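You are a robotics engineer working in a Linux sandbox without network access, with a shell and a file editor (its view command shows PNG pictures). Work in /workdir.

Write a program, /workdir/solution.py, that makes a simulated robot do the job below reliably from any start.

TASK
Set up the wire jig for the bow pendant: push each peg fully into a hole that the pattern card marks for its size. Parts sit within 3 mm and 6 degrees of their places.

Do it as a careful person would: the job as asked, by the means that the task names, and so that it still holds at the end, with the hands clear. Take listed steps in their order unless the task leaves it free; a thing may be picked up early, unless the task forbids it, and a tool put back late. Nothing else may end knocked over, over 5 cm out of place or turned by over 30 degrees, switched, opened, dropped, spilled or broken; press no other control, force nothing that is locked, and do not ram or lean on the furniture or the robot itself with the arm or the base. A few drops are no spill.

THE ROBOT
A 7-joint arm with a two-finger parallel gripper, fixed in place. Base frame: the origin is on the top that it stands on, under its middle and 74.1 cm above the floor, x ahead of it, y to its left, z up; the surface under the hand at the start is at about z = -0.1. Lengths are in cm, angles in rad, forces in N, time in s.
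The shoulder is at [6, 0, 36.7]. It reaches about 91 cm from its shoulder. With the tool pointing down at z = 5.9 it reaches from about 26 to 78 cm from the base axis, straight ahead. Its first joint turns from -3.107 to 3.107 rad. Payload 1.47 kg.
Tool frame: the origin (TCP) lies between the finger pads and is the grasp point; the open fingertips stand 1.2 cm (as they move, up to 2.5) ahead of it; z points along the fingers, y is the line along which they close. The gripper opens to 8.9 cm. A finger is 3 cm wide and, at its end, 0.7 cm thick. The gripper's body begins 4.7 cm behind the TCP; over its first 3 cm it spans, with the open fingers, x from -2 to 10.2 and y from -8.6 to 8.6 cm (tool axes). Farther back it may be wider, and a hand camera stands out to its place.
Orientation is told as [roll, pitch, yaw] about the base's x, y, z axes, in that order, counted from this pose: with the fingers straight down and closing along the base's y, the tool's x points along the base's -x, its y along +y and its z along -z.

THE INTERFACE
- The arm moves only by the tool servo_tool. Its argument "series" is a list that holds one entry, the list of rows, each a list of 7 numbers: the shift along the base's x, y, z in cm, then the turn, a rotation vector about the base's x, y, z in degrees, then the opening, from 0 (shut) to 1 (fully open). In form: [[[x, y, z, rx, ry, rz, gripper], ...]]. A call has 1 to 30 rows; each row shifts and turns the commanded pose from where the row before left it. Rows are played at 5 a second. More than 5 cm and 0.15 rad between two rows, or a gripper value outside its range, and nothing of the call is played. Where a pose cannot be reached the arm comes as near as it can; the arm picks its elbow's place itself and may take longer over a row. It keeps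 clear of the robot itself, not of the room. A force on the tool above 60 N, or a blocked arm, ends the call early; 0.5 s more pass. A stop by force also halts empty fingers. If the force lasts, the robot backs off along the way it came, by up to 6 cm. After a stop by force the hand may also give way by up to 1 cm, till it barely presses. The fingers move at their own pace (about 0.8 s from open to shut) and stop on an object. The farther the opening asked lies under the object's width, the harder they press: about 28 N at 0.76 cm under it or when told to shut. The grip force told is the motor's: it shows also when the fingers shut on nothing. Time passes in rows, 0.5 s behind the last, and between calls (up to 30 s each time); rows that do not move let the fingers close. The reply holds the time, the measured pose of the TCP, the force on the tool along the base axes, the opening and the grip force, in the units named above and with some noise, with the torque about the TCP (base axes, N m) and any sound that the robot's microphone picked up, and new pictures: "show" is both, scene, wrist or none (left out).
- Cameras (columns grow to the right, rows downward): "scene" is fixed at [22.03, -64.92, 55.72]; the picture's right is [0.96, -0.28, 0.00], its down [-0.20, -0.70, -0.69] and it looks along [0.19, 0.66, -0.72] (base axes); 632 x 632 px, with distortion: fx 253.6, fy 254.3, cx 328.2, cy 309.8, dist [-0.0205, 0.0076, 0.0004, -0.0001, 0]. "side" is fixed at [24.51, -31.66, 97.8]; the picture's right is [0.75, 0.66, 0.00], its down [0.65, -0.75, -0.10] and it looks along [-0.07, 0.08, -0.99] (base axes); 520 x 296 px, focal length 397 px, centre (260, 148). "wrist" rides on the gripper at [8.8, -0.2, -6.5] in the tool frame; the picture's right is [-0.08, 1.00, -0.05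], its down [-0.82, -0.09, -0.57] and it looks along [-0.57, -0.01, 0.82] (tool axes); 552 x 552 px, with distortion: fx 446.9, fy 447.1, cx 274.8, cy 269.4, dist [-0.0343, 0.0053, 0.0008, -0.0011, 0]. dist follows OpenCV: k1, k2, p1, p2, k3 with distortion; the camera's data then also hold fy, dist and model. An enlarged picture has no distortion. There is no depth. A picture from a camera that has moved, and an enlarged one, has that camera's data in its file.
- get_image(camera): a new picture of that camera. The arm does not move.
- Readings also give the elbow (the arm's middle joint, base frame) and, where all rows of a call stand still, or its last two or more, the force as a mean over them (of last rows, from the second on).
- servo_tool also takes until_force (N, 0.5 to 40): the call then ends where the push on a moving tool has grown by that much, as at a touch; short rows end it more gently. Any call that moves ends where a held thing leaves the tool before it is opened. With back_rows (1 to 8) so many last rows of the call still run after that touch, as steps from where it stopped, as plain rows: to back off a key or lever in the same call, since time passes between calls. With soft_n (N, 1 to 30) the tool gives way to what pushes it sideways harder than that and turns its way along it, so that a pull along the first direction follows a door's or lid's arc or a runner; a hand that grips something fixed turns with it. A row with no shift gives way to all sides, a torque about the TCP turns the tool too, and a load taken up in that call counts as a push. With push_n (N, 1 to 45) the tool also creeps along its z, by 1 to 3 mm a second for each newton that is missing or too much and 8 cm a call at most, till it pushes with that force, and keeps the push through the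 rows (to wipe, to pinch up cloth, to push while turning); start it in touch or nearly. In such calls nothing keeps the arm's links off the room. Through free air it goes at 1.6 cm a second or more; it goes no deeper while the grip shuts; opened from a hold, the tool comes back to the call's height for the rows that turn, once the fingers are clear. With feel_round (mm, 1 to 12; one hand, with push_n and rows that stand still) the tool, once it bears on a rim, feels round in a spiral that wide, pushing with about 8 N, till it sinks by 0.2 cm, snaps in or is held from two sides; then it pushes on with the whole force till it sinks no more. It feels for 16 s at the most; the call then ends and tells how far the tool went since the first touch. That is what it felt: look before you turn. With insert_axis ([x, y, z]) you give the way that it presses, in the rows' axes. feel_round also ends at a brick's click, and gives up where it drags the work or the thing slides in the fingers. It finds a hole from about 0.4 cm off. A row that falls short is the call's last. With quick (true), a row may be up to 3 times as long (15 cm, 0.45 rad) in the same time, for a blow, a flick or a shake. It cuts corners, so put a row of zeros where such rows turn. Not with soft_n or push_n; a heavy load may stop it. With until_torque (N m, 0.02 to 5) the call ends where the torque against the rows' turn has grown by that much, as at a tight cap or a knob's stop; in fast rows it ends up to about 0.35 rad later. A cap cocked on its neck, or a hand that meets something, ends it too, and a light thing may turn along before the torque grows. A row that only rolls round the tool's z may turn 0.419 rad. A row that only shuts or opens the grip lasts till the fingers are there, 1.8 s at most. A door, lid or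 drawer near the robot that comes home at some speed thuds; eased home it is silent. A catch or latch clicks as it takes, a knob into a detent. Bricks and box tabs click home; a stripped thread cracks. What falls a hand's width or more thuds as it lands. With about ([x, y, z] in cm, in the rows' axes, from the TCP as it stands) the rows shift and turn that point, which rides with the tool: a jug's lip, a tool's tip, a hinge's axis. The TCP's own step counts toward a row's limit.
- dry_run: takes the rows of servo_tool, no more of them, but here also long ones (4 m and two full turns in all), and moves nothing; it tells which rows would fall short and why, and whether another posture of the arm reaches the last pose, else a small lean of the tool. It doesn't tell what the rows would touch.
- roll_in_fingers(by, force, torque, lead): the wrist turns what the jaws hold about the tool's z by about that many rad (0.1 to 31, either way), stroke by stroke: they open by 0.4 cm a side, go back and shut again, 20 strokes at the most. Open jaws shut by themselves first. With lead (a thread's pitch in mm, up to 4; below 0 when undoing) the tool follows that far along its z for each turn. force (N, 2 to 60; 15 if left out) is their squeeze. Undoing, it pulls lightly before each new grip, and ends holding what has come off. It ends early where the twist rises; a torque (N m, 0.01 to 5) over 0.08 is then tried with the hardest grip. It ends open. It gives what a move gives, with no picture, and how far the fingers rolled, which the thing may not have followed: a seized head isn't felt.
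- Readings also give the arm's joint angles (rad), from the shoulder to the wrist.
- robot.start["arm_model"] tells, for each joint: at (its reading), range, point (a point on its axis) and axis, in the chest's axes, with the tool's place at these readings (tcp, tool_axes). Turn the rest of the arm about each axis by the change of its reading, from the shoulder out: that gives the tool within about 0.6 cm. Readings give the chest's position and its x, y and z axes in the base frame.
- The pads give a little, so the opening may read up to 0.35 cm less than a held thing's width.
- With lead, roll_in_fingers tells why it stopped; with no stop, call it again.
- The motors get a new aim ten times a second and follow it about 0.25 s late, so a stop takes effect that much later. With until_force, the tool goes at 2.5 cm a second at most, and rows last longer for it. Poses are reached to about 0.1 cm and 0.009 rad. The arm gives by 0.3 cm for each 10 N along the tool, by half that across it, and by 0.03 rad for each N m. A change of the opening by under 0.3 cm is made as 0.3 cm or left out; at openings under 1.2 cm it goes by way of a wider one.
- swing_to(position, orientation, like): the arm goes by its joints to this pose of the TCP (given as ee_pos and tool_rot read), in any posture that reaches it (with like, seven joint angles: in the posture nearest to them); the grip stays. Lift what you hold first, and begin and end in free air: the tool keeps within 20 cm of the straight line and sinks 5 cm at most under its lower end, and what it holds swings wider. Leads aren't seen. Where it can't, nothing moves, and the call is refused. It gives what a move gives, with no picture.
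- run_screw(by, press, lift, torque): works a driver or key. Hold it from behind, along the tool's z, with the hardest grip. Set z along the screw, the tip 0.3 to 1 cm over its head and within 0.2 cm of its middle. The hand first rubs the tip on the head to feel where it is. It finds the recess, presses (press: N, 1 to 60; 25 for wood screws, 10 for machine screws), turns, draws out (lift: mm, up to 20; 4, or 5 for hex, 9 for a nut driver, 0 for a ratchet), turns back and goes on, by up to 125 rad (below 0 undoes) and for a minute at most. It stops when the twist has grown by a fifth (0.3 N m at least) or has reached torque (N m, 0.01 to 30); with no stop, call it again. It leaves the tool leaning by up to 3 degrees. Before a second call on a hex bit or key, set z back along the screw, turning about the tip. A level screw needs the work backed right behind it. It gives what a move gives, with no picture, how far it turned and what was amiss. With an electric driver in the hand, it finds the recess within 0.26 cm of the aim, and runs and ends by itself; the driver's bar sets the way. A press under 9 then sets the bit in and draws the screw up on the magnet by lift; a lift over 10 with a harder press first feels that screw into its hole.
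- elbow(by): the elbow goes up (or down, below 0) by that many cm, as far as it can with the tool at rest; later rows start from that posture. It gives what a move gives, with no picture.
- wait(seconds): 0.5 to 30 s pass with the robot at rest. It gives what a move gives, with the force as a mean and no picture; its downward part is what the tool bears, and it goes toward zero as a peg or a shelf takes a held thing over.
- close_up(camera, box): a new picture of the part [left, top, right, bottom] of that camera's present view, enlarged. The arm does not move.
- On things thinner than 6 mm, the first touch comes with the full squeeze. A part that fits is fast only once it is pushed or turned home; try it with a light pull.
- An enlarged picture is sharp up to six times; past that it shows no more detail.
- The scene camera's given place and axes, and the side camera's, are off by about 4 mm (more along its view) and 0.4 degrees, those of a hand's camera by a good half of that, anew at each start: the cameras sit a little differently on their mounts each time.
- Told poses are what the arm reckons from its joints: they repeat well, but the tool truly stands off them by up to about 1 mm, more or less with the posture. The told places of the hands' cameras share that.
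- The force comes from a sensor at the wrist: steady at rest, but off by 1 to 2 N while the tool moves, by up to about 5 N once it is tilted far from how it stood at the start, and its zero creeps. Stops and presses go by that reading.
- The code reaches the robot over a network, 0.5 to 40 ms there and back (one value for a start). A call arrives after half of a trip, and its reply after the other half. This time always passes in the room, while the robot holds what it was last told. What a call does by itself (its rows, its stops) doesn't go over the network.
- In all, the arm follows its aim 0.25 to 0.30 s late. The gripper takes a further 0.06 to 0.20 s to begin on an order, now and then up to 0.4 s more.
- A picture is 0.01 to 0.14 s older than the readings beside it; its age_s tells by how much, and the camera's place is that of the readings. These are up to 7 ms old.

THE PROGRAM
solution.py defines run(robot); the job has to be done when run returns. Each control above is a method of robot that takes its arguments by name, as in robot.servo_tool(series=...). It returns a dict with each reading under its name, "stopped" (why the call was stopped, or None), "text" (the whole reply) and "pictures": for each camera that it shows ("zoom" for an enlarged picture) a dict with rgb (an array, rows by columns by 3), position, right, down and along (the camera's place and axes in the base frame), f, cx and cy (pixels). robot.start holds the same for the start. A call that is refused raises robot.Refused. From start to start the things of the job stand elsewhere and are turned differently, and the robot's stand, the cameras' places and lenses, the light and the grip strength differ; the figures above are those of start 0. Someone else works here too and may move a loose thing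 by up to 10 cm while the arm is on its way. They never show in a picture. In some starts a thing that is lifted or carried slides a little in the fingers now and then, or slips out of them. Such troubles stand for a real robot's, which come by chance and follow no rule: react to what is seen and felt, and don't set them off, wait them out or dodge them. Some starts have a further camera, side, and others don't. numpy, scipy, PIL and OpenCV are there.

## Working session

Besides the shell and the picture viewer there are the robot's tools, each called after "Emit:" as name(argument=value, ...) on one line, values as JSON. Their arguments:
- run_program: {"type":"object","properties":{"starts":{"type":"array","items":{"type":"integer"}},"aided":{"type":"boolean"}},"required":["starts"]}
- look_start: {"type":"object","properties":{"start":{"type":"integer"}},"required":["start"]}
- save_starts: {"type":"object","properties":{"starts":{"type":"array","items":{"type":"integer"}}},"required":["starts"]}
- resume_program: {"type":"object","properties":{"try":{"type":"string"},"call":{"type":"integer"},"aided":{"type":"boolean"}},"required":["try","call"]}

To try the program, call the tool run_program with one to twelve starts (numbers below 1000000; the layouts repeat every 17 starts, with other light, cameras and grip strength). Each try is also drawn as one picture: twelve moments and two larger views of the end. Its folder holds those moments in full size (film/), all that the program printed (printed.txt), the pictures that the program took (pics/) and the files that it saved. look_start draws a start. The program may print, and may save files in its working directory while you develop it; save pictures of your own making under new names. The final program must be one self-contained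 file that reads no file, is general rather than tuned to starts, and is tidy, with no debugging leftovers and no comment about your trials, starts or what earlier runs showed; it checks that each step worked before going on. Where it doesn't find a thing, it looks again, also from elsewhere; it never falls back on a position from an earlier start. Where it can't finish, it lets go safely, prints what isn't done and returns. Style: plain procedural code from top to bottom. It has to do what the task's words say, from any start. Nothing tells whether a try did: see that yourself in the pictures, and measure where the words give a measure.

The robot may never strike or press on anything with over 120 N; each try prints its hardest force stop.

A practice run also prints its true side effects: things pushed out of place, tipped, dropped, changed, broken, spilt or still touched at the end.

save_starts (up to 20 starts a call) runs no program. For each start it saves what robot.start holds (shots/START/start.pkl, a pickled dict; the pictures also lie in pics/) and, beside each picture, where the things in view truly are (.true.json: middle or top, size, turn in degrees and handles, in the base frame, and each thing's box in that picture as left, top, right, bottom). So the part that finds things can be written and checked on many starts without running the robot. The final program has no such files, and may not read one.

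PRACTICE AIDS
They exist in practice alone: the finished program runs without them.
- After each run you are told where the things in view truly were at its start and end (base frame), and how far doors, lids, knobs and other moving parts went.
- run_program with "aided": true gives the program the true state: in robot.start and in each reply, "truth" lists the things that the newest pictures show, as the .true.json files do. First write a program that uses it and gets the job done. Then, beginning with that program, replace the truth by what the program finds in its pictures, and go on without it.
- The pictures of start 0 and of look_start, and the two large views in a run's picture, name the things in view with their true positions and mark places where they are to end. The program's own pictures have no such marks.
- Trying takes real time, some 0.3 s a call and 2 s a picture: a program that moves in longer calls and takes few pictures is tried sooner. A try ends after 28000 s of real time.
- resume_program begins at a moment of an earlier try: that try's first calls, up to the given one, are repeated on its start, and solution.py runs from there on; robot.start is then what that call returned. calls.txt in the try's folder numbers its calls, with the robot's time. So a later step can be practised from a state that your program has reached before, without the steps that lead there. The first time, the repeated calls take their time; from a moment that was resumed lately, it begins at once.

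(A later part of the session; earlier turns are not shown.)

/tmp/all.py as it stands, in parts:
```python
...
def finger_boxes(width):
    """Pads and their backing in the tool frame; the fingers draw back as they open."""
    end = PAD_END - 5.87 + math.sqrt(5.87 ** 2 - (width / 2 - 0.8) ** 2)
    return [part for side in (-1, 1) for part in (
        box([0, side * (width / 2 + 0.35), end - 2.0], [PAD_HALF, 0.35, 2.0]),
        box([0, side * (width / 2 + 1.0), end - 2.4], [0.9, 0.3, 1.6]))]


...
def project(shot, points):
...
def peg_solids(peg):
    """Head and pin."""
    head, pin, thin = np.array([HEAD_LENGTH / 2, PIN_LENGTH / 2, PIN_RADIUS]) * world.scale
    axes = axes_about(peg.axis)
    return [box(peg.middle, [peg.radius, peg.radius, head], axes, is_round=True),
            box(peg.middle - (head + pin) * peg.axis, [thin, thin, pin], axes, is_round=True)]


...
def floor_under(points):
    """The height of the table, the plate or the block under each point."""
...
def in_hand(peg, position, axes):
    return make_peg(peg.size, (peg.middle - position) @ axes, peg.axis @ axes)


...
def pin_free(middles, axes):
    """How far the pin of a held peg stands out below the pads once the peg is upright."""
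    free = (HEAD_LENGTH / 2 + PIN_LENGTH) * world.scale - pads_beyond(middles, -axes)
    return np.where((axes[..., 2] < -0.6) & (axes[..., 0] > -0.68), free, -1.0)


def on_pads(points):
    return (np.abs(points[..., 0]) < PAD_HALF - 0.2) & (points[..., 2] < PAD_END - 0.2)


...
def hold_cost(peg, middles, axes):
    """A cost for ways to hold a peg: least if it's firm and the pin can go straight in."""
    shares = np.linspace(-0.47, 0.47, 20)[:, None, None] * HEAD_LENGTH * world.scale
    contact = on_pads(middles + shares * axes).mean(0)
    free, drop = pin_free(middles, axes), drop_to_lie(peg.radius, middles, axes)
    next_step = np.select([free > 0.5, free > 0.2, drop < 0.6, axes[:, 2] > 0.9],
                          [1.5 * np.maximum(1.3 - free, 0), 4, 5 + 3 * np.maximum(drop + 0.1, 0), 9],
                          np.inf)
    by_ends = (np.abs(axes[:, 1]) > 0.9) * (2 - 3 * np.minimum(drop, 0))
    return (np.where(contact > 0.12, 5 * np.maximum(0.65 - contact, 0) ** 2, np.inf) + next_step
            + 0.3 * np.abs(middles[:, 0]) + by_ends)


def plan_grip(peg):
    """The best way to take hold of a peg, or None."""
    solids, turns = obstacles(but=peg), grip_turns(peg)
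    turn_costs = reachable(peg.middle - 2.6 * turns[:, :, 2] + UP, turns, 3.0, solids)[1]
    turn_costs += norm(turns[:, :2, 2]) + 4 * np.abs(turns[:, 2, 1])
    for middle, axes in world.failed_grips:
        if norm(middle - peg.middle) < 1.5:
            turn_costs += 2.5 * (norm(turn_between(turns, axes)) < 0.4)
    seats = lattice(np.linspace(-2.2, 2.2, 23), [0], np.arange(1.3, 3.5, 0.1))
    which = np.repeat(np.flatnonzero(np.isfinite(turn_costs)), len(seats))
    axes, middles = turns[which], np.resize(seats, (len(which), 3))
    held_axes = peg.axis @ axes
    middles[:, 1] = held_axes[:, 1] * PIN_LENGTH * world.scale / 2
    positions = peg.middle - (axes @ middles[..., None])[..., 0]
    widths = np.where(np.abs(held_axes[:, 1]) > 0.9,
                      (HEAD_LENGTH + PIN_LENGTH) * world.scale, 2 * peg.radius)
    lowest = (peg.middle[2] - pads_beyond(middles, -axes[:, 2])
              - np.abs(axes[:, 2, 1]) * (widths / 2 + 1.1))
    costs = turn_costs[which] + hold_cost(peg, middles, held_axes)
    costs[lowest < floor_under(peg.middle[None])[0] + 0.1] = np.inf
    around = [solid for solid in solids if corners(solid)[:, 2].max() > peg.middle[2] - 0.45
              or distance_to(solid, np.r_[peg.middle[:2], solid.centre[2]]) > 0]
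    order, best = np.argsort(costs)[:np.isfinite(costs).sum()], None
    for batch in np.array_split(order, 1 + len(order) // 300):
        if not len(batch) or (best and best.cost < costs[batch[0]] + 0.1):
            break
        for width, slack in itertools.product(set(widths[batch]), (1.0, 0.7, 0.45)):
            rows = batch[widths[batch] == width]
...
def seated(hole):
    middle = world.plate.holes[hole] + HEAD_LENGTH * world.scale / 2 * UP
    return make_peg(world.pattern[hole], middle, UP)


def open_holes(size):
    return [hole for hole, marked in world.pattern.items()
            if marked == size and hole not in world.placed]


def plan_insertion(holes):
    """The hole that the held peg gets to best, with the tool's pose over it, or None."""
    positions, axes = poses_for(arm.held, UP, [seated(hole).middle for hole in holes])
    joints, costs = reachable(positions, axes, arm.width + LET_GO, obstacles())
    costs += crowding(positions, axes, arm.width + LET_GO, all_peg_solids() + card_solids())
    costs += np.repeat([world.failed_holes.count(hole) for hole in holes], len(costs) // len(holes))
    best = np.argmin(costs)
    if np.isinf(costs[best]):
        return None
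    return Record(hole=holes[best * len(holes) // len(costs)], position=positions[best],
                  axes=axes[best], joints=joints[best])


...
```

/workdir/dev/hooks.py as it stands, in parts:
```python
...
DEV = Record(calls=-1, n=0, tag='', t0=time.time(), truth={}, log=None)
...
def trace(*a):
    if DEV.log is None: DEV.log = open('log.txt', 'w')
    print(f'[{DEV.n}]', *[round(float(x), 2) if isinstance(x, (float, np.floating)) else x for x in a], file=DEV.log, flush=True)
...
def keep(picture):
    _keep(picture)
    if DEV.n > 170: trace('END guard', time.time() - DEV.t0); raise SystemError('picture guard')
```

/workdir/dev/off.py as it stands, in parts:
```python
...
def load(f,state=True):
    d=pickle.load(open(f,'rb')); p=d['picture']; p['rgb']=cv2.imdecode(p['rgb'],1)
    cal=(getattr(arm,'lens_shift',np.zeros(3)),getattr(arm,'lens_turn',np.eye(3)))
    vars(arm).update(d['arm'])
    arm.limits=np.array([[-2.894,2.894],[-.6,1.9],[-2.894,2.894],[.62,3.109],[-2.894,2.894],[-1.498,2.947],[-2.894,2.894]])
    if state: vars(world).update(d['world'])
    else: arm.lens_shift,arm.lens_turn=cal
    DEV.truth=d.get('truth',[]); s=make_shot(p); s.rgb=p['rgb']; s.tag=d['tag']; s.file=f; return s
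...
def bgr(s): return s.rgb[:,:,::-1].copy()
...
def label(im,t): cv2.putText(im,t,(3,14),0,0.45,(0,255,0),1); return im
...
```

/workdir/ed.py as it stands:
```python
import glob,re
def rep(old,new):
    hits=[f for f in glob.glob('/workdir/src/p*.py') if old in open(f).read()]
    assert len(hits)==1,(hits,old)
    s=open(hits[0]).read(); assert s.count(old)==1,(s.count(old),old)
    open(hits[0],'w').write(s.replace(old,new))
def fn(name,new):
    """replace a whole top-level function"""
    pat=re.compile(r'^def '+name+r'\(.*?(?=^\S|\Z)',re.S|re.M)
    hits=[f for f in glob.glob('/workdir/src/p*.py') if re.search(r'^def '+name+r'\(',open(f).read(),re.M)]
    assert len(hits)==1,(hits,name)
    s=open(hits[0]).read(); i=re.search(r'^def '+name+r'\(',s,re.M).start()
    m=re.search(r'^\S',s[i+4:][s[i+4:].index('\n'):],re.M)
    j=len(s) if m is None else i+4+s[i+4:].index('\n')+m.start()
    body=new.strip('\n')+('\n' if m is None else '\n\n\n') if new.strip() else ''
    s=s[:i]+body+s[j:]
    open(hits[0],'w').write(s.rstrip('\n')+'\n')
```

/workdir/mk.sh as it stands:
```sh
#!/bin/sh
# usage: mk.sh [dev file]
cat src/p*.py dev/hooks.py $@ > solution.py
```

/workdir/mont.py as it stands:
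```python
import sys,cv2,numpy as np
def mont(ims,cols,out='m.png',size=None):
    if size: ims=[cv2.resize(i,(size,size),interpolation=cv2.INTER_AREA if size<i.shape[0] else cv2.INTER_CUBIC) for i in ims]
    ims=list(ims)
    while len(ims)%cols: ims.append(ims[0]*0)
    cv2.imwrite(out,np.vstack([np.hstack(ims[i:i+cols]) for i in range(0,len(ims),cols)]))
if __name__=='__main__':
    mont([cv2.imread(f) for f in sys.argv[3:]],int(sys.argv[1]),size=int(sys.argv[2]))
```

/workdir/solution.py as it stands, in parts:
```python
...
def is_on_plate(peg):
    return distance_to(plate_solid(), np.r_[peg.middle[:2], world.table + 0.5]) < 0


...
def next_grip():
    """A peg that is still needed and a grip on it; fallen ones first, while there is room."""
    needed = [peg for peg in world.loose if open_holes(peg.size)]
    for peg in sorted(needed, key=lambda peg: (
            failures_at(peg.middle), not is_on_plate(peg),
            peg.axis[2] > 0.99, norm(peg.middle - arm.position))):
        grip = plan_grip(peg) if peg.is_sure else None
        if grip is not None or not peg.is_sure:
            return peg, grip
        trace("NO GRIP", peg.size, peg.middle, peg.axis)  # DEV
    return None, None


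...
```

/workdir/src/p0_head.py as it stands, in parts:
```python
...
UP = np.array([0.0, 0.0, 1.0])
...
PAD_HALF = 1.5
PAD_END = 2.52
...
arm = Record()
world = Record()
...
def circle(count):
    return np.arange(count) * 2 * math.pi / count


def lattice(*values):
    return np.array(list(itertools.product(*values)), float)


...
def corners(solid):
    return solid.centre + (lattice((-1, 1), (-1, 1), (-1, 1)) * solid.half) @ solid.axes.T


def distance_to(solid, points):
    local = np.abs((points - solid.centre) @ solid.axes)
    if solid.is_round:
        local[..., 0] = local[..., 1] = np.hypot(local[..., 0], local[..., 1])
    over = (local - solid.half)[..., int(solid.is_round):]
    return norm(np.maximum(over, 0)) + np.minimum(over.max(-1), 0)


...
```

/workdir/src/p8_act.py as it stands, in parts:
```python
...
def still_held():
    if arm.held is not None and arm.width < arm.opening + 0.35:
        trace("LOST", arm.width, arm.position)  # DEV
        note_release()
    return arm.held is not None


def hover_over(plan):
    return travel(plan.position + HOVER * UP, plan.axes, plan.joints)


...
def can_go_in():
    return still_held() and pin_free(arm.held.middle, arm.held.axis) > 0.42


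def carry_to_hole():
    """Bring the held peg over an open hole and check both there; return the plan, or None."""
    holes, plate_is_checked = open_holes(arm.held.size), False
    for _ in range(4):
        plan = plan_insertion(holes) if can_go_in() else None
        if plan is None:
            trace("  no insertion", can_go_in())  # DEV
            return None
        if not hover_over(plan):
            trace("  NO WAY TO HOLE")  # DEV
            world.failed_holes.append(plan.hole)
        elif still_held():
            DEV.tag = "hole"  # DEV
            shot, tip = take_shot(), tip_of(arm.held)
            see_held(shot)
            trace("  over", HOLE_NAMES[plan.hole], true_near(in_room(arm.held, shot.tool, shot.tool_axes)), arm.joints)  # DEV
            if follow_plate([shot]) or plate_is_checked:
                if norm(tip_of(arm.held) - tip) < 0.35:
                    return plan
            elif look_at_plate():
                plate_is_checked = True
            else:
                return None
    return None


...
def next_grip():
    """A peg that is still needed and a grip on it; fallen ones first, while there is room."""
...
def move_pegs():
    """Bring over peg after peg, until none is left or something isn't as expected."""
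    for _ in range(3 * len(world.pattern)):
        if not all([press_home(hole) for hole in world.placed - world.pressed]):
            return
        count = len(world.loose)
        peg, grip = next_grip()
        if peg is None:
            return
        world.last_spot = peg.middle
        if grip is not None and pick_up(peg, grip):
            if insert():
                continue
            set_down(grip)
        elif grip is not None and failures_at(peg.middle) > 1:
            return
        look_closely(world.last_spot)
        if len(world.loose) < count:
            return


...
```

```bash
cd /workdir && cat > t.py <<'EOF'
import pickle,glob,numpy as np
for d in ['013_start0','013_start2','013_start5']:
    out=[]
    for f in sorted(glob.glob(f'runs/{d}/k/*.pkl')):
        x=pickle.load(open(f,'rb')); a=x['arm']
        if a['held'] is not None and x['tag']=='hole': out.append(f"{int(f[-7:-4])}:{2*a['held'].radius:.2f}/{a['width']:.2f}/{a['opening']:.2f}")
    print(d,' '.join(out))
EOF
python3 t.py; cat > t2.py <<'EOF'
exec(open('dev/off.py').read())
ims=[]
for d,n in [('013_start0',47),('013_start0',154),('013_start0',111),('013_start0',163),('013_start5',75),('013_start0',38)]:
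    s=load(f'runs/{d}/k/{n:03d}.pkl'); c=project(s,s.tool+s.tool_axes@[0,0,2.0]); R=70;k=3
    M=np.array([[k,0,k*(R-c[0])],[0,k,k*(R-c[1])]]); im=cv2.warpAffine(bgr(s),M,(2*R*k,2*R*k),flags=cv2.INTER_CUBIC); im=(255*(im/255.)**0.6).astype(np.uint8)
    for b in finger_boxes(arm.width)[::2]:
        for p in project(s,s.tool+corners(b)@s.tool_axes.T)*k+M[:,2]: cv2.circle(im,(int(p[0]),int(p[1])),2,(0,0,255),-1)
    ims.append(label(im,f'{d} {n}'))
cv2.imwrite('m.png',np.vstack([np.hstack(ims[:3]),np.hstack(ims[3:])]))
EOF
export OMP_NUM_THREADS=1 OPENBLAS_NUM_THREADS=1; python3 t2.py
```

```text
013_start0 29:2.16/2.12/1.36 47:1.18/1.15/0.38 103:1.57/1.57/0.77 109:2.16/2.09/1.36 111:1.18/1.15/0.38 114:1.57/1.57/0.77 116:1.18/1.15/0.38 118:1.18/1.15/0.38 163:1.18/1.15/0.38 165:1.57/1.57/0.77 167:1.57/1.57/0.77 169:1.18/1.15/0.38
013_start2 24:1.19/1.16/0.39 30:1.59/1.56/0.79 36:1.59/1.56/0.79 53:1.59/1.60/0.79 70:1.59/1.60/0.79 90:1.59/1.60/0.79 100:2.18/2.18/1.38 106:1.19/1.16/0.39 108:1.19/1.19/0.39 110:1.19/1.19/0.39 112:1.19/1.19/0.39 114:1.59/1.60/0.79 116:2.18/2.18/1.38 118:1.19/1.19/0.39 120:1.59/1.60/0.79 137:1.59/1.60/0.79
013_start5 34:1.50/1.47/0.70 45:1.50/1.45/0.70 51:2.06/2.00/1.26 53:1.12/1.13/0.32 75:1.12/1.08/0.32 109:1.12/1.08/0.32 130:1.12/1.08/0.32 151:1.12/1.08/0.32
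```

View /workdir/m.png

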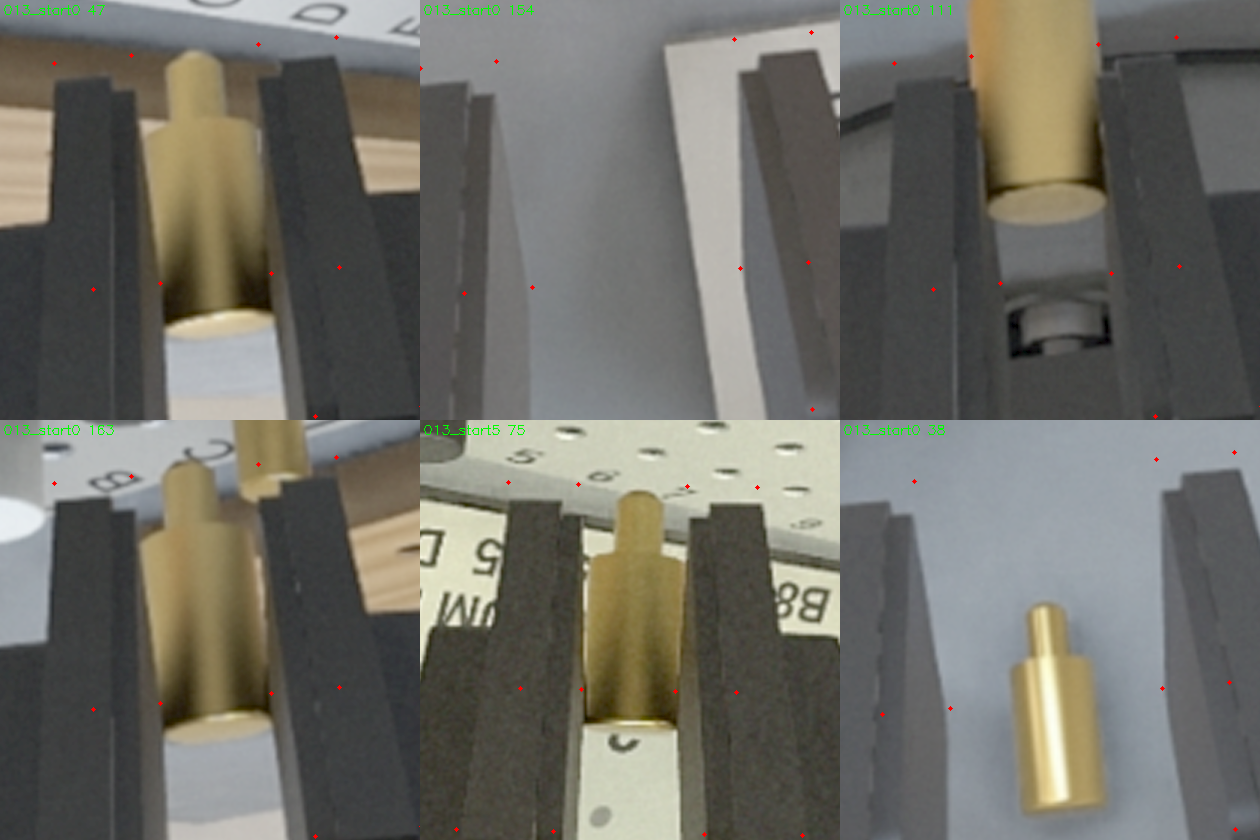

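```bash
cd /workdir && python3 - <<'EOF'
from ed import *
rep("(axes[..., 0] > -0.68)","(axes[..., 0] > -0.63)")
fn('on_pads','''def pad_cover(points):
    """1 for points well within the pads' faces, falling to 0 near their edges."""
    margin = np.minimum(PAD_HALF - np.abs(points[..., 0]), PAD_END - points[..., 2])
    return np.clip((margin - 0.15) / 0.4, 0, 1)
''')
rep("contact = on_pads(middles + shares * axes).mean(0)","contact = pad_cover(middles + shares * axes).mean(0)")
rep("np.where(contact > 0.12, 5 * np.maximum(0.65 - contact, 0) ** 2, np.inf)","np.where(contact > 0.05, 5 * np.maximum(0.65 - contact, 0) ** 2, np.inf)")
rep("floor_under(peg.middle[None])[0] + 0.1] = np.inf","floor_under(peg.middle[None])[0] + 0.04] = np.inf")
rep("lattice(np.linspace(-2.2, 2.2, 23), [0], np.arange(1.3, 3.5, 0.1))","lattice(np.linspace(-2.2, 2.2, 23), [0], np.arange(1.3, 3.5, 0.07))")
rep('''def plan_insertion(holes):''','''def free_holes(size, but=None):
    """The open holes for that size on which no stray peg lies."""
    strays = [solid for peg in world.loose if peg is not but for solid in peg_solids(peg)]
    return [hole for hole in open_holes(size) if all(
        distance_to(solid, seated(hole).middle - 0.3 * UP) > seated(hole).radius for solid in strays)]


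def plan_insertion(holes):''')
rep('''    holes, plate_is_checked = open_holes(arm.held.size), False
    for _ in range(4):
        plan = plan_insertion(holes) if can_go_in() else None''','''    holes, plate_is_checked = free_holes(arm.held.size), False
    for _ in range(4):
        plan = plan_insertion(holes) if holes and can_go_in() else None''')
rep('''        count = len(world.loose)
        peg, grip = next_grip()''','''        count, misses = len(world.loose), len(world.failed_holes)
        peg, grip = next_grip()''')
rep('''        if len(world.loose) < count:
            return''','''        if len(world.loose) < count or len(world.failed_holes) > misses:
            return''')
rep('''        if not hover_over(plan):
            trace("  NO WAY TO HOLE")  # DEV
            world.failed_holes.append(plan.hole)
        elif still_held():''','''        if not hover_over(plan) and still_held():
            trace("  NO WAY TO HOLE")  # DEV
            world.failed_holes.append(plan.hole)
        elif still_held():''')
rep("def free_holes(size, but=None):","def free_holes(size):")
rep("for peg in world.loose if peg is not but for solid in peg_solids(peg)]\n    return [hole","for peg in world.loose for solid in peg_solids(peg)]\n    return [hole")
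EOF
sed -i 's/DEV.n > 170/DEV.n > 300/' dev/hooks.py; cat dev/plantest.py | head -40; cat > t2.py <<'EOF'
exec(open('dev/off.py').read())
for d,n in [('013_start0',24),('013_start5',25)]:
    s=load(f'runs/{d}/k/{n:03d}.pkl'); world.failed_grips=[]
    for p in world.loose:
        t=time.time(); g=plan_grip(p)
        print(p.size,p.middle,p.axis, g and (round(g.cost,2), in_hand(p,g.position,g.axes).middle, p.axis@g.axes, round(g.opening-g.width,2)), round(time.time()-t,1))
EOF
export OMP_NUM_THREADS=1 OPENBLAS_NUM_THREADS=1; python3 t2.py | sed 's/array//g; s/np.float64//g; s/  */ /g'
```

```text
exec(open('dev/off.py').read())
cv2.setNumThreads(1)
from multiprocessing import Pool
PAT={2: 0, 4: 1, 6: 0, 10: 2, 16: 2, 22: 1, 27: 0, 29: 1, 33: 1, 35: 0, 39: 0, 41: 0}
def one(d):
    S,T=scene(d); world.shots=[s for s in S if s.tag in('survey','cal')]
    world.blocks,world.clutter=pickle.load(open(d+'/boxes.pkl','rb')); world.loose=pickle.load(open(d+'/pegs.pkl','rb'))
    world.pattern=PAT; world.dice=np.random.default_rng(0); world.failed_grips=[]; world.failed_holes=[]; o=[f'== {d} bare {len(bare_spots())}']; t0=time.time()
    for p in world.loose:
        world.placed={}
        g=plan_grip(p); l=f'  {p.size} {p.middle} {p.axis} r{norm(p.middle[:2]-[6,0]):.0f} '
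        if g is None: o.append(l+'NONE'); continue
        h=arm.held=in_hand(p,g.position,g.axes); arm.width=g.width; f=pin_free(h.middle,h.axis)
        l+=f'cost {g.cost:.1f} tilt {math.degrees(math.acos(min(1,-g.axes[2,2]))):.0f} seat {h.middle[::2]} ax {h.axis} free {f:.2f} slack {g.opening-g.width:.2f}'
        if f>.45:
            r=''
            for hole in open_holes(p.size):
                world.placed={k:1 for k in PAT if k!=hole}; r+='.' if plan_insertion([hole]) else 'X'
            l+=' '+r
        else:
            s=plan_set_down(); l+=f' down {s and s.position}'
            if s:
                g2=plan_grip(in_room(h,s.position,s.axes)); l+=f' next {g2 and round(g2.cost,1)} {g2 and g2.joints}'
        if g.cost>6.5 or ('next' in l and g2 and g2.cost>3.6) or 'X' in l or 'None' in l or (p.axis[2]>.99 and g.cost>1.5): o.append(l)
    o[0]+=f' {time.time()-t0:.0f}s'
    return '\n'.join(o)
D=[d for d in sorted(glob.glob('runs/00[56]*')) if os.path.exists(d+'/truth.pkl')]
if sys.argv[1:]: D=[d for d in D if d.split('start')[1] in sys.argv[1:]]
with Pool(2) as p:
    for r in p.imap(one,D): print(r)
1 [26.4 13.07 1.93] [0. 0. 1.] ((1.16), ([-0.4 , 0. , 2.42]), ([-0.24, 0. , -0.97]), (1.0)) 0.7
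0 [20.9 8.92 2.82] [0. 0. 1.] ((1.06), ([1. , 0. , 2.14]), ([-0.47, 0. , -0.88]), (1.0)) 0.6
0 [22.23 12.41 1.9 ] [0. 0. 1.] ((1.86), ([0. , 0. , 2.56]), ([-0.36, 0. , -0.93]), (1.0)) 0.9
0 [ 40.47 -38.06 1.84] [0. 0. 1.] ((0.66), ([1., 0., 2.]), ([ 0., 0., -1.]), (1.0)) 1.4
0 [ 31.65 -41.29 1.84] [0. 0. 1.] ((0.28), ([ 0.6, -0. , 2. ]), ([ 0., 0., -1.]), (1.0)) 0.4
1 [ 26.34 -41.68 1.83] [-0. 0. 1.] ((0.32), ([ 0.4, -0. , 2. ]), ([ 0., 0., -1.]), (1.0)) 0.5
0 [23.44 -0.8 0.62] [ 0.03 -1. -0. ] ((6.59), ([ 0.6 , -0. , 2.07]), ([ 1., -0., 0.]), (1.0)) 0.5
1 [39.84 2.8 0.67] [ 1. -0.01 0. ] ((5.91), ([ 0. , -0. , 2.14]), ([-1., -0., -0.]), (1.0)) 0.3
1 [ 38.91 -40.72 1.83] [-0. 0. 1.] ((0.37), ([-0.6, 0. , 2. ]), ([ 0., 0., -1.]), (1.0)) 0.6
0 [ 19.56 -38.53 1.83] [-0. 0. 1.] ((1.74), ([-0. , -0. , 2.77]), ([ 0.24, 0. , -0.97]), (1.0)) 6.7
2 [32.88 14.39 1.12] [-0.1 1. -0. ] ((5.16), ([0. , 0. , 2.07]), ([ 1., -0., 0.]), (1.0)) 0.5
2 [ 14.52 -32.06 1.18] [-0.99 0.16 0. ] ((3.29), ([-0.4 , 0. , 2.56]), ([-0.56, -0. , -0.83]), (1.0)) 0.4
1 [62.91 39.42 1.31] [0. 0. 1.] ((0.12), ([0. , 0. , 2.07]), ([ 0., 0., -1.]), (1.0)) 0.4
2 [74.32 24.17 1.34] [0. 0. 1.] ((0.61), ([-0.8 , 0. , 2.14]), ([ 0.12, 0. , -0.99]), (1.0)) 0.3
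1 [36.64 34.55 0.44] [ 0. 0. -1.] ((9.38), ([-0.8 , 0. , 1.65]), ([0., 0., 1.]), (1.0)) 1.2
0 [24.58 33.76 2.21] [0. 0. 1.] ((0.15), ([0. , 0. , 2.07]), ([ 0., 0., -1.]), (1.0)) 0.6
1 [27.92 39.83 1.31] [-0. 0. 1.] ((0.84), ([ 1. , -0. , 2.07]), ([ 0., 0., -1.]), (1.0)) 0.9
0 [33.01 29.79 1.34] [0. 0. 1.] ((0.26), ([0.2 , 0. , 2.07]), ([ 0., 0., -1.]), (1.0)) 0.4
0 [61.94 23.54 1.28] [ 0. -0. 1.] ((0.3), ([-0.6 , -0. , 2.07]), ([ 0., 0., -1.]), (1.0)) 0.4
0 [63.21 27.55 1.25] [-0. 0. 1.] ((1.55), ([ 1.2 , -0. , 2.14]), ([-0.24, 0. , -0.97]), (1.0)) 4.9
0 [20.44 26.49 1.31] [0. 0. 1.] ((0.44), ([-0.6 , 0. , 2.07]), ([ 0., 0., -1.]), (1.0)) 0.4
1 [75.35 20.18 0.25] [ 1. 0.04 -0. ] ((5.54), ([0. , 0. , 2.07]), ([ 1. , -0. , 0.07]), (1.0)) 0.4
2 [34.75 38.77 0.59] [ 1. 0.06 -0. ] ((4.29), ([-0.6 , 0. , 2.42]), ([-0.56, -0. , -0.83]), (1.0)) 0.5
0 [63.72 15.97 -0.04] [-0.04 -1. -0. ] ((3.59), ([-0.6 , 0. , 2.84]), ([-0.62, -0. , -0.79]), (1.0)) 0.5
```

```bash
cd /workdir && python3 - <<'EOF'
from ed import *
rep("    needed = [peg for peg in world.loose if open_holes(peg.size)]\n","    needed = [peg for peg in world.loose if free_holes(peg.size) or is_on_plate(peg)]\n")
EOF
./mk.sh && python3 -m py_compile solution.py
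```

```text
(no output)
```

Emit:
run_program(starts=[5,3,4,6,7,8], aided=true)

```text
start 5: the program ran to its end; ended at 1476 s after 904 calls; force stops 0; side effects: none; picture: runs/019_start5/film.png
truly, at the start (base frame, cm): wire jig plate middle [48.6, 30.5, 0.1], turned 176.0 degrees; small peg middle [20.4, 26.5, 0.7], turned 115.0 degrees; medium peg middle [36.7, 34.6, 0.7], turned 130.0 degrees; small peg middle [24.6, 33.8, 1.6], turned -37.0 degrees; large peg middle [34.3, 38.8, 0.4], turned -87.0 degrees; small peg middle [33.1, 29.8, 0.7], turned -53.0 degrees; medium peg middle [27.9, 39.9, 0.7], turned -52.0 degrees; medium peg middle [75.0, 20.2, 0.1], turned -87.0 degrees; small peg middle [62.0, 23.6, 0.7], turned -129.0 degrees; large peg middle [74.4, 24.2, 0.7], turned 40.0 degrees; small peg middle [63.8, 16.4, -0.1], turned 177.0 degrees; medium peg middle [62.9, 39.4, 0.7], turned 95.0 degrees; small peg middle [63.2, 27.6, 0.7], turned -125.0 degrees; left peg block middle [26.6, 29.8, 0.2], turned -3.0 degrees
truly, at the end (base frame, cm): wire jig plate middle [48.6, 30.5, 0.1], turned 176.0 degrees; small peg middle [46.9, 34.7, 1.4], turned 10.0 degrees; medium peg middle [48.3, 26.5, 1.4], turned 17.0 degrees; small peg middle [51.0, 34.5, 1.4], turned -23.0 degrees; large peg middle [42.4, 28.9, 1.4], turned -141.0 degrees; small peg middle [40.6, 33.2, 1.4], turned -52.0 degrees; medium peg middle [44.7, 32.9, 1.4], turned -67.0 degrees; medium peg middle [52.8, 32.3, 1.4], turned -66.0 degrees; small peg middle [52.4, 26.2, 1.4], turned -129.0 degrees; large peg middle [54.6, 28.1, 1.4], turned 57.0 degrees; small peg middle [44.2, 26.8, 1.4], turned 36.0 degrees; medium peg middle [48.6, 30.5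, 1.4], turned 94.0 degrees; small peg middle [56.9, 32.0, 1.4], turned -124.0 degrees; pattern card middle [47.1, 53.5, 12.7], turned 1.0 degrees; right peg block middle [68.6, 27.9, 0.2], turned -3.0 degrees; left peg block middle [26.6, 29.8, 0.2], turned -3.0 degrees
All 12 pegs are pushed home in their marked holes.

start 3: the program ran to its end; ended at 1074 s after 677 calls; force stops 0; side effects: none; picture: runs/019_start3/film.png
truly, at the start (base frame, cm): wire jig plate middle [31.5, -14.8, 0.1], turned -92.0 degrees; small peg middle [24.3, 8.4, 1.6], turned 107.0 degrees; medium peg middle [26.1, -1.0, 0.1], turned -3.0 degrees; small peg middle [26.5, 12.1, -0.1], turned 11.0 degrees; large peg middle [42.2, 5.9, 0.7], turned 18.0 degrees; small peg middle [35.2, 12.2, 0.7], turned 59.0 degrees; medium peg middle [34.1, -1.5, 0.1], turned 179.0 degrees; medium peg middle [41.0, -31.7, 0.7], turned -103.0 degrees; small peg middle [22.3, -30.3, 0.7], turned -86.0 degrees; large peg middle [20.1, -40.2, 0.7], turned -127.0 degrees; small peg middle [40.3, -37.1, 0.7], turned -119.0 degrees; medium peg middle [23.4, -60.7, 0.7], turned -71.0 degrees; small peg middle [38.9, -40.5, 0.7], turned 41.0 degrees; right peg block middle [29.8, -36.2, 0.2], turned -2.0 degrees
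truly, at the end (base frame, cm): wire jig plate middle [31.5, -14.8, 0.1], turned -92.0 degrees; small peg middle [29.7, -6.1, 1.4], turned 77.0 degrees; medium peg middle [31.5, -14.8, 1.4], turned -143.0 degrees; small peg middle [27.3, -12.5, 1.4], turned -57.0 degrees; large peg middle [33.5, -21.4, 1.4], turned -42.0 degrees; small peg middle [35.8, -19.3, 1.4], turned -1.0 degrees; medium peg middle [29.2, -19.1, 1.4], turned -1.0 degrees; medium peg middle [35.9, -15.0, 1.4], turned -88.0 degrees; small peg middle [29.1, -23.4, 1.4], turned -71.0 degrees; large peg middle [33.9, -8.4, 1.4], turned -81.0 degrees; small peg middle [36.0, -10.6, 1.4], turned -89.0 degrees; medium peg middle [29.5, -10.4, 1.4], turned -175.0 degrees; small peg middle [27.1, -16.8, 1.4], turned 11.0 degrees; right peg block middle [29.8, -36.2, 0.2], turned -2.0 degrees; pattern card middle [55.4, -15.7, 12.6], turned -94.0 degrees; left peg block middle [31.1, 5.8, 0.2], turned -92.0 degrees
All 12 pegs are pushed home in their marked holes.

start 4: the program ran to its end; ended at 947 s after 573 calls; force stops 0; side effects: none; picture: runs/019_start4/film.png
truly, at the start (base frame, cm): wire jig plate middle [24.8, -30.0, 0.6], turned -88.0 degrees; small peg middle [31.1, -14.3, 1.2], turned 77.0 degrees; medium peg middle [24.3, -5.4, 2.1], turned -52.0 degrees; small peg middle [34.5, -1.5, 1.2], turned 127.0 degrees; large peg middle [21.6, -9.9, 2.1], turned -174.0 degrees; small peg middle [21.6, -13.9, 1.2], turned -175.0 degrees; medium peg middle [36.0, -9.2, 1.2], turned -20.0 degrees; medium peg middle [22.2, -43.5, 1.2], turned 159.0 degrees; small peg middle [32.8, -56.2, 1.2], turned -61.0 degrees; large peg middle [28.3, -43.3, 0.9], turned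 1.0 degrees; small peg middle [18.6, -44.5, 1.2], turned 124.0 degrees; medium peg middle [14.0, -54.1, 1.2], turned -16.0 degrees; small peg middle [22.9, -55.8, 1.2], turned 153.0 degrees; pattern card middle [50.3, -38.2, 13.1], turned -87.0 degrees; left peg block middle [25.6, -7.7, 0.7], turned -90.0 degrees; brooch back middle [33.0, 8.4, 3.6], turned -127.0 degrees
truly, at the end (base frame, cm): wire jig plate middle [24.8, -30.0, 0.6], turned -88.0 degrees; small peg middle [20.6, -28.1, 1.9], turned 48.0 degrees; medium peg middle [24.8, -30.0, 1.9], turned -66.0 degrees; small peg middle [29.0, -34.0, 1.9], turned 81.0 degrees; large peg middle [27.0, -36.2, 1.9], turned -174.0 degrees; small peg middle [22.4, -21.8, 1.9], turned 169.0 degrees; medium peg middle [28.9, -29.9, 1.9], turned -50.0 degrees; medium peg middle [22.8, -34.2, 1.9], turned 159.0 degrees; small peg middle [20.7, -32.3, 1.9], turned -16.0 degrees; large peg middle [26.6, -23.8, 1.9], turned -36.0 degrees; small peg middle [22.9, -38.4, 1.9], turned 139.0 degrees; medium peg middle [22.6, -25.9, 1.9], turned 14.0 degrees; small peg middle [28.8, -25.8, 1.9], turned -177.0 degrees; pattern card middle [50.3, -38.2, 13.1], turned -87.0 degrees; left peg block middle [25.6, -7.7, 0.7], turned -90.0 degrees; right peg block middle [25.5, -49.7, 0.7], turned -90.0 degrees
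All 12 pegs are pushed home in their marked holes.

start 6: the program ran to its end; ended at 1057 s after 695 calls; force stops 0; side effects: none; picture: runs/019_start6/film.png
truly, at the start (base frame, cm): wire jig plate middle [53.1, 21.9, 0.3], turned -1.0 degrees; small peg middle [29.0, 15.3, 1.8], turned 142.0 degrees; medium peg middle [25.9, 32.4, 1.0], turned 79.0 degrees; small peg middle [25.5, 26.7, 1.0], turned 108.0 degrees; large peg middle [34.3, 33.2, 0.6], turned 177.0 degrees; small peg middle [34.1, 23.1, 1.8], turned -47.0 degrees; medium peg middle [24.9, 13.5, 1.0], turned -163.0 degrees; medium peg middle [66.8, 25.9, 1.0], turned 175.0 degrees; small peg middle [74.7, 32.1, 1.0], turned 115.0 degrees; large peg middle [66.6, 10.7, 1.0], turned 157.0 degrees; medium peg middle [79.8, 26.0, 1.0], turned -102.0 degrees; small peg middle [70.7, 32.8, 1.0], turned -13.0 degrees; brooch back middle [13.6, 30.3, 3.2], turned 55.0 degrees; steel bench block middle [13.6, 30.3, 1.0], turned 55.0 degrees; left peg block middle [31.7, 21.9, 0.4], turned -3.0 degrees
truly, at the end (base frame, cm): 
All 12 pegs are pushed home in their marked holes.

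start 7: the program ran to its end; ended at 971 s after 628 calls; force stops 0; side effects: none; picture: runs/019_start7/film.png
truly, at the start (base frame, cm): wire jig plate middle [31.4, -35.6, -0.2], turned 168.0 degrees; small peg middle [55.3, -29.4, 1.2], turned 110.0 degrees; medium peg middle [54.9, -34.6, 1.2], turned -164.0 degrees; small peg middle [57.6, -40.0, 0.4], turned -167.0 degrees; large peg middle [46.4, -38.5, 0.4], turned -26.0 degrees; small peg middle [45.6, -44.6, 0.4], turned -162.0 degrees; medium peg middle [59.1, -32.8, 0.4], turned 117.0 degrees; medium peg middle [14.5, -21.2, 0.4], turned 31.0 degrees; small peg middle [4.3, -40.7, 0.4], turned -4.0 degrees; large peg middle [8.5, -42.9, 0.4], turned 65.0 degrees; small peg middle [15.3, -44.0, 0.4], turned 154.0 degrees; medium peg middle [16.9, -29.7, 0.4], turned -136.0 degrees; small peg middle [4.8, -28.9, 0.4], turned 141.0 degrees; pattern card middle [25.7, -57.8, 12.3], turned 173.0 degrees; right peg block middle [10.7, -32.4, -0.1], turned 175.0 degrees
truly, at the end (base frame, cm): wire jig plate middle [31.4, -35.6, -0.2], turned 168.0 degrees; small peg middle [26.6, -38.8, 1.1], turned 80.0 degrees; medium peg middle [35.8, -34.5, 1.1], turned -178.0 degrees; small peg middle [30.2, -31.2, 1.1], turned -137.0 degrees; large peg middle [37.0, -38.9, 1.1], turned -26.0 degrees; small peg middle [39.8, -35.3, 1.1], turned -162.0 degrees; medium peg middle [30.6, -39.6, 1.1], turned 87.0 degrees; medium peg middle [27.8, -32.8, 1.1], turned 31.0 degrees; small peg middle [34.6, -40.5, 1.1], turned 41.0 degrees; large peg middle [25.0, -36.4, 1.1], turned -26.0 degrees; small peg middle [23.8, -32.0, 1.1], turned 169.0 degrees; medium peg middle [31.4, -35.6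, 1.1], turned -121.0 degrees; small peg middle [34.2, -32.1, 1.1], turned 111.0 degrees; left peg block middle [52.6, -35.7, -0.1], turned 176.0 degrees; pattern card middle [25.7, -57.8, 12.3], turned 173.0 degrees; right peg block middle [10.7, -32.4, -0.1], turned 175.0 degrees
All 12 pegs are pushed home in their marked holes.

start 8: the program ran to its end; ended at 2024 s after 1202 calls; force stops 0; side effects: none; picture: runs/019_start8/film.png
truly, at the start (base frame, cm): wire jig plate middle [25.6, 34.1, 0.1], turned -79.0 degrees; small peg middle [35.6, 64.5, 0.7], turned 57.0 degrees; medium peg middle [30.1, 52.2, 0.7], turned 136.0 degrees; small peg middle [23.0, 63.5, 0.7], turned 67.0 degrees; large peg middle [21.4, 54.9, 1.5], turned 135.0 degrees; small peg middle [23.0, 51.0, 0.7], turned 113.0 degrees; medium peg middle [37.2, 58.1, 0.1], turned -86.0 degrees; medium peg middle [35.8, 9.8, 0.7], turned 13.0 degrees; small peg middle [33.2, 22.0, -0.1], turned 18.0 degrees; large peg middle [39.9, 10.3, 0.7], turned -36.0 degrees; small peg middle [15.9, 16.9, -0.1], turned 94.0 degrees; medium peg middle [18.3, 10.7, 0.7], turned -177.0 degrees; small peg middle [40.5, 16.4, 0.7], turned -178.0 degrees; right peg block middle [29.2, 15.7, 0.2], turned 95.0 degrees
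truly, at the end (base frame, cm): wire jig plate middle [25.6, 34.1, 0.1], turned -79.0 degrees; small peg middle [22.0, 31.2, 1.3], turned -5.0 degrees; medium peg middle [25.6, 34.1, 1.3], turned 135.0 degrees; small peg middle [30.5, 30.8, 1.3], turned 37.0 degrees; large peg middle [26.4, 40.6, 1.3], turned 164.0 degrees; small peg middle [28.9, 39.0, 1.3], turned 98.0 degrees; medium peg middle [29.7, 34.9, 1.3], turned -147.0 degrees; medium peg middle [22.8, 37.7, 1.3], turned 133.0 degrees; small peg middle [21.2, 35.3, 1.3], turned 77.0 degrees; large peg middle [28.9, 28.4, 1.3], turned 68.0 degrees; small peg middle [22.0, 41.8, 1.3], turned 57.0 degrees; medium peg middle [24.4, 29.6, 1.3], turned 168.0 degrees; small peg middle [25.3, 25.5, 1.3], turned -149.0 degrees; pattern card middle [50.5, 42.3, 12.6], turned -86.0 degrees; left peg block middle [25.1, 57.5, 0.2], turned -84.0 degrees; right peg block middle [29.2, 15.7, 0.2], turned 95.0 degrees
All 12 pegs are pushed home in their marked holes.
```

```bash
cd /workdir && cat > sum.py <<'EOF'
import sys,re,glob,pickle,collections,numpy as np,math
PAT={'s':'A3 A7 D1 D9 E4 E6','m':'A5 C5 D3 D7','l':'B2 B8'}
for d in sys.argv[1:]:
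    L=open(d+'/log.txt').read().split('\n'); c=collections.Counter()
    for l in L:
        if 'as was asked' in l: continue
        m=re.match(r'\[\d+\] +((?:[A-Z][A-Z?]+ ?)+|survey|no insertion|set down)',l)
        if m: c[m.group(1).strip()]+=1
    P=[l.split() for l in L if 'PRESSED' in l]
    print(d,dict(c),[l for l in L if 'END' in l])
    print('   press',' '.join(f'{p[3]}/{float(p[4]):.0f}'+('' if p[2]=='True' else '!') for p in P))
    for f in sorted(glob.glob(d+'/k/*.pkl'))[::-1][:4]:
        T=pickle.load(open(f,'rb'))['truth']; pl=[t for t in T if 'plate' in t['name']]
        if not pl: continue
        pl=pl[0]; y=math.radians(pl['yaw']); R=np.array([[math.cos(y),-math.sin(y)],[math.sin(y),math.cos(y)]]); s=pl['size'][0]/23.1; o=[]
        for t in T:
            if t['name'].endswith(' peg'):
                u=(np.array(t['centre'][:2])-pl['centre'][:2])@R/(2.2*s); col,row=round(u[0])+5,2-round(u[1])
                n=('ABCDE'[row] if 0<=row<5 else '?')+str(col)
                o.append(f"{t['name'][0]}{n}{'' if n in PAT[t['name'][0]] else '!!!'}:{t['centre'][2]-pl['foot_top_z'][1]:.1f}/{t['tilt']}")
        print('  ',len(o),' '.join(o)); break
EOF
python3 sum.py runs/019*
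```

```text
runs/019_start3 {'survey': 2, 'PICK': 15, 'no insertion': 3, 'set down': 3, 'PRESSED': 12, 'STOP': 13, 'REFUSED': 2, 'ON PLATE': 2, 'END': 1} ['[68] END None 898.03 72.05']
   press -0.12/12 -0.11/15 -0.08/12 -0.1/12 -0.11/12 -0.09/12 -0.13/12 -0.1/12 -0.09/12 -0.09/12 -0.09/12 -0.09/12
   12 sD1:0.5/0 mC5:0.5/0 sE4:0.5/1 lB8:0.5/0 sA7:0.5/2 mD7:0.5/0 mA5:0.5/0 sD9:0.5/0 lB2:0.5/0 sA3:0.5/0 mD3:0.5/0 sE6:0.5/0
runs/019_start4 {'survey': 3, 'PICK': 13, 'no insertion': 1, 'set down': 1, 'PRESSED': 12, 'STOP': 13, 'LOST': 1, 'INSERT FAILED': 1, 'END': 1} ['[76] END None 932.45 132.32']
   press -0.1/17 -0.1/12 -0.09/12 -0.1/14 -0.1/12 -0.12/12 -0.09/12 -0.09/12 -0.1/14 -0.11/13 -0.11/12 -0.1/12
   12 sE4:0.5/0 mC5:0.5/0 sA7:0.5/0 lB8:0.5/0 sD1:0.5/0 mA5:0.5/0 mD7:0.5/0 sE6:0.5/0 lB2:0.5/0 sD9:0.5/0 mD3:0.5/0 sA3:0.5/0
runs/019_start5 {'survey': 6, 'PICK': 16, 'REFUSED': 2, 'PRESSED': 15, 'STOP': 16, 'no insertion': 3, 'set down': 4, 'INSERT FAILED': 1, 'ON PLATE': 1, 'END': 1} ['[132] END None 1304.35 131.57']
   press -0.16/14 -0.17/12 -0.15/12 -0.15/12 -0.15/18 -0.17/34 -0.16/12 -0.16/28 -0.15/12 -0.15/19 -0.15/12 -0.17/24 -0.16/12 -0.14/12 -0.13/12
   12 sE6:0.5/0 mA5:0.5/0 sE4:0.5/1 lB8:0.5/0 sD9:0.5/0 mD7:0.5/0 mD3:0.5/0 sA3:0.5/0 lB2:0.5/0 sA7:0.5/0 mC5:0.5/1 sD1:0.5/0
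runs/019_start6 {'survey': 2, 'PICK': 14, 'PRESSED': 12, 'STOP': 15, 'no insertion': 2, 'set down': 1, 'LOST': 1, 'ON PLATE': 2, 'END': 1} ['[61] END None 944.63 64.81']
   press -0.14/21 -0.09/12 -0.11/12 -0.1/12 -0.08/27 -0.1/18 -0.12/23 -0.12/26 -0.09/29 -0.1/12 -0.11/12 -0.11/12
   6 sE4:0.5/1 mD3:0.5/0 sE6:0.5/1 lB8:0.5/0 m?-8!!!:4.7/0 lB2:0.5/0
runs/019_start7 {'survey': 2, 'PICK': 12, 'PRESSED': 12, 'STOP': 14, 'ON PLATE': 5, 'END': 1} ['[55] END None 876.16 59.95']
   press -0.15/15 -0.14/16 -0.14/18 -0.14/17 -0.15/16 -0.15/14 -0.13/16 -0.14/12 -0.14/16 -0.13/12 -0.14/20 -0.12/19
   12 sA7:0.6/0 mD3:0.6/0 sE6:0.6/0 lB2:0.6/0 sD1:0.6/0 mA5:0.6/0 mD7:0.6/0 sA3:0.6/0 lB8:0.6/0 sD9:0.6/0 mC5:0.6/0 sE4:0.6/0
runs/019_start8 {'survey': 9, 'PICK': 15, 'no insertion': 3, 'set down': 3, 'PRESSED': 21, 'ON PLATE': 9, 'STOP': 1, 'END': 1} ['[192] END None 1892.03 331.01']
   press -0.07/12 -0.09/12 -0.11/20 -0.09/12 -0.1/22 -0.09/20 -0.12/12 -0.1/12 -0.12/29 -0.07/22 -0.1/12 -0.1/12 -0.09/22 -0.09/12 -0.1/12 -0.07/12 -0.06/12 -0.09/12 -0.06/12 -0.08/12 -0.1/12
   12 sE6:0.5/0 mC5:0.5/0 sA7:0.5/0 lB2:0.5/0 sA3:0.5/0 mA5:0.5/0 mD3:0.5/0 sE4:0.5/0 lB8:0.5/0 sD1:0.5/0 mD7:0.5/0 sD9:0.5/0
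```

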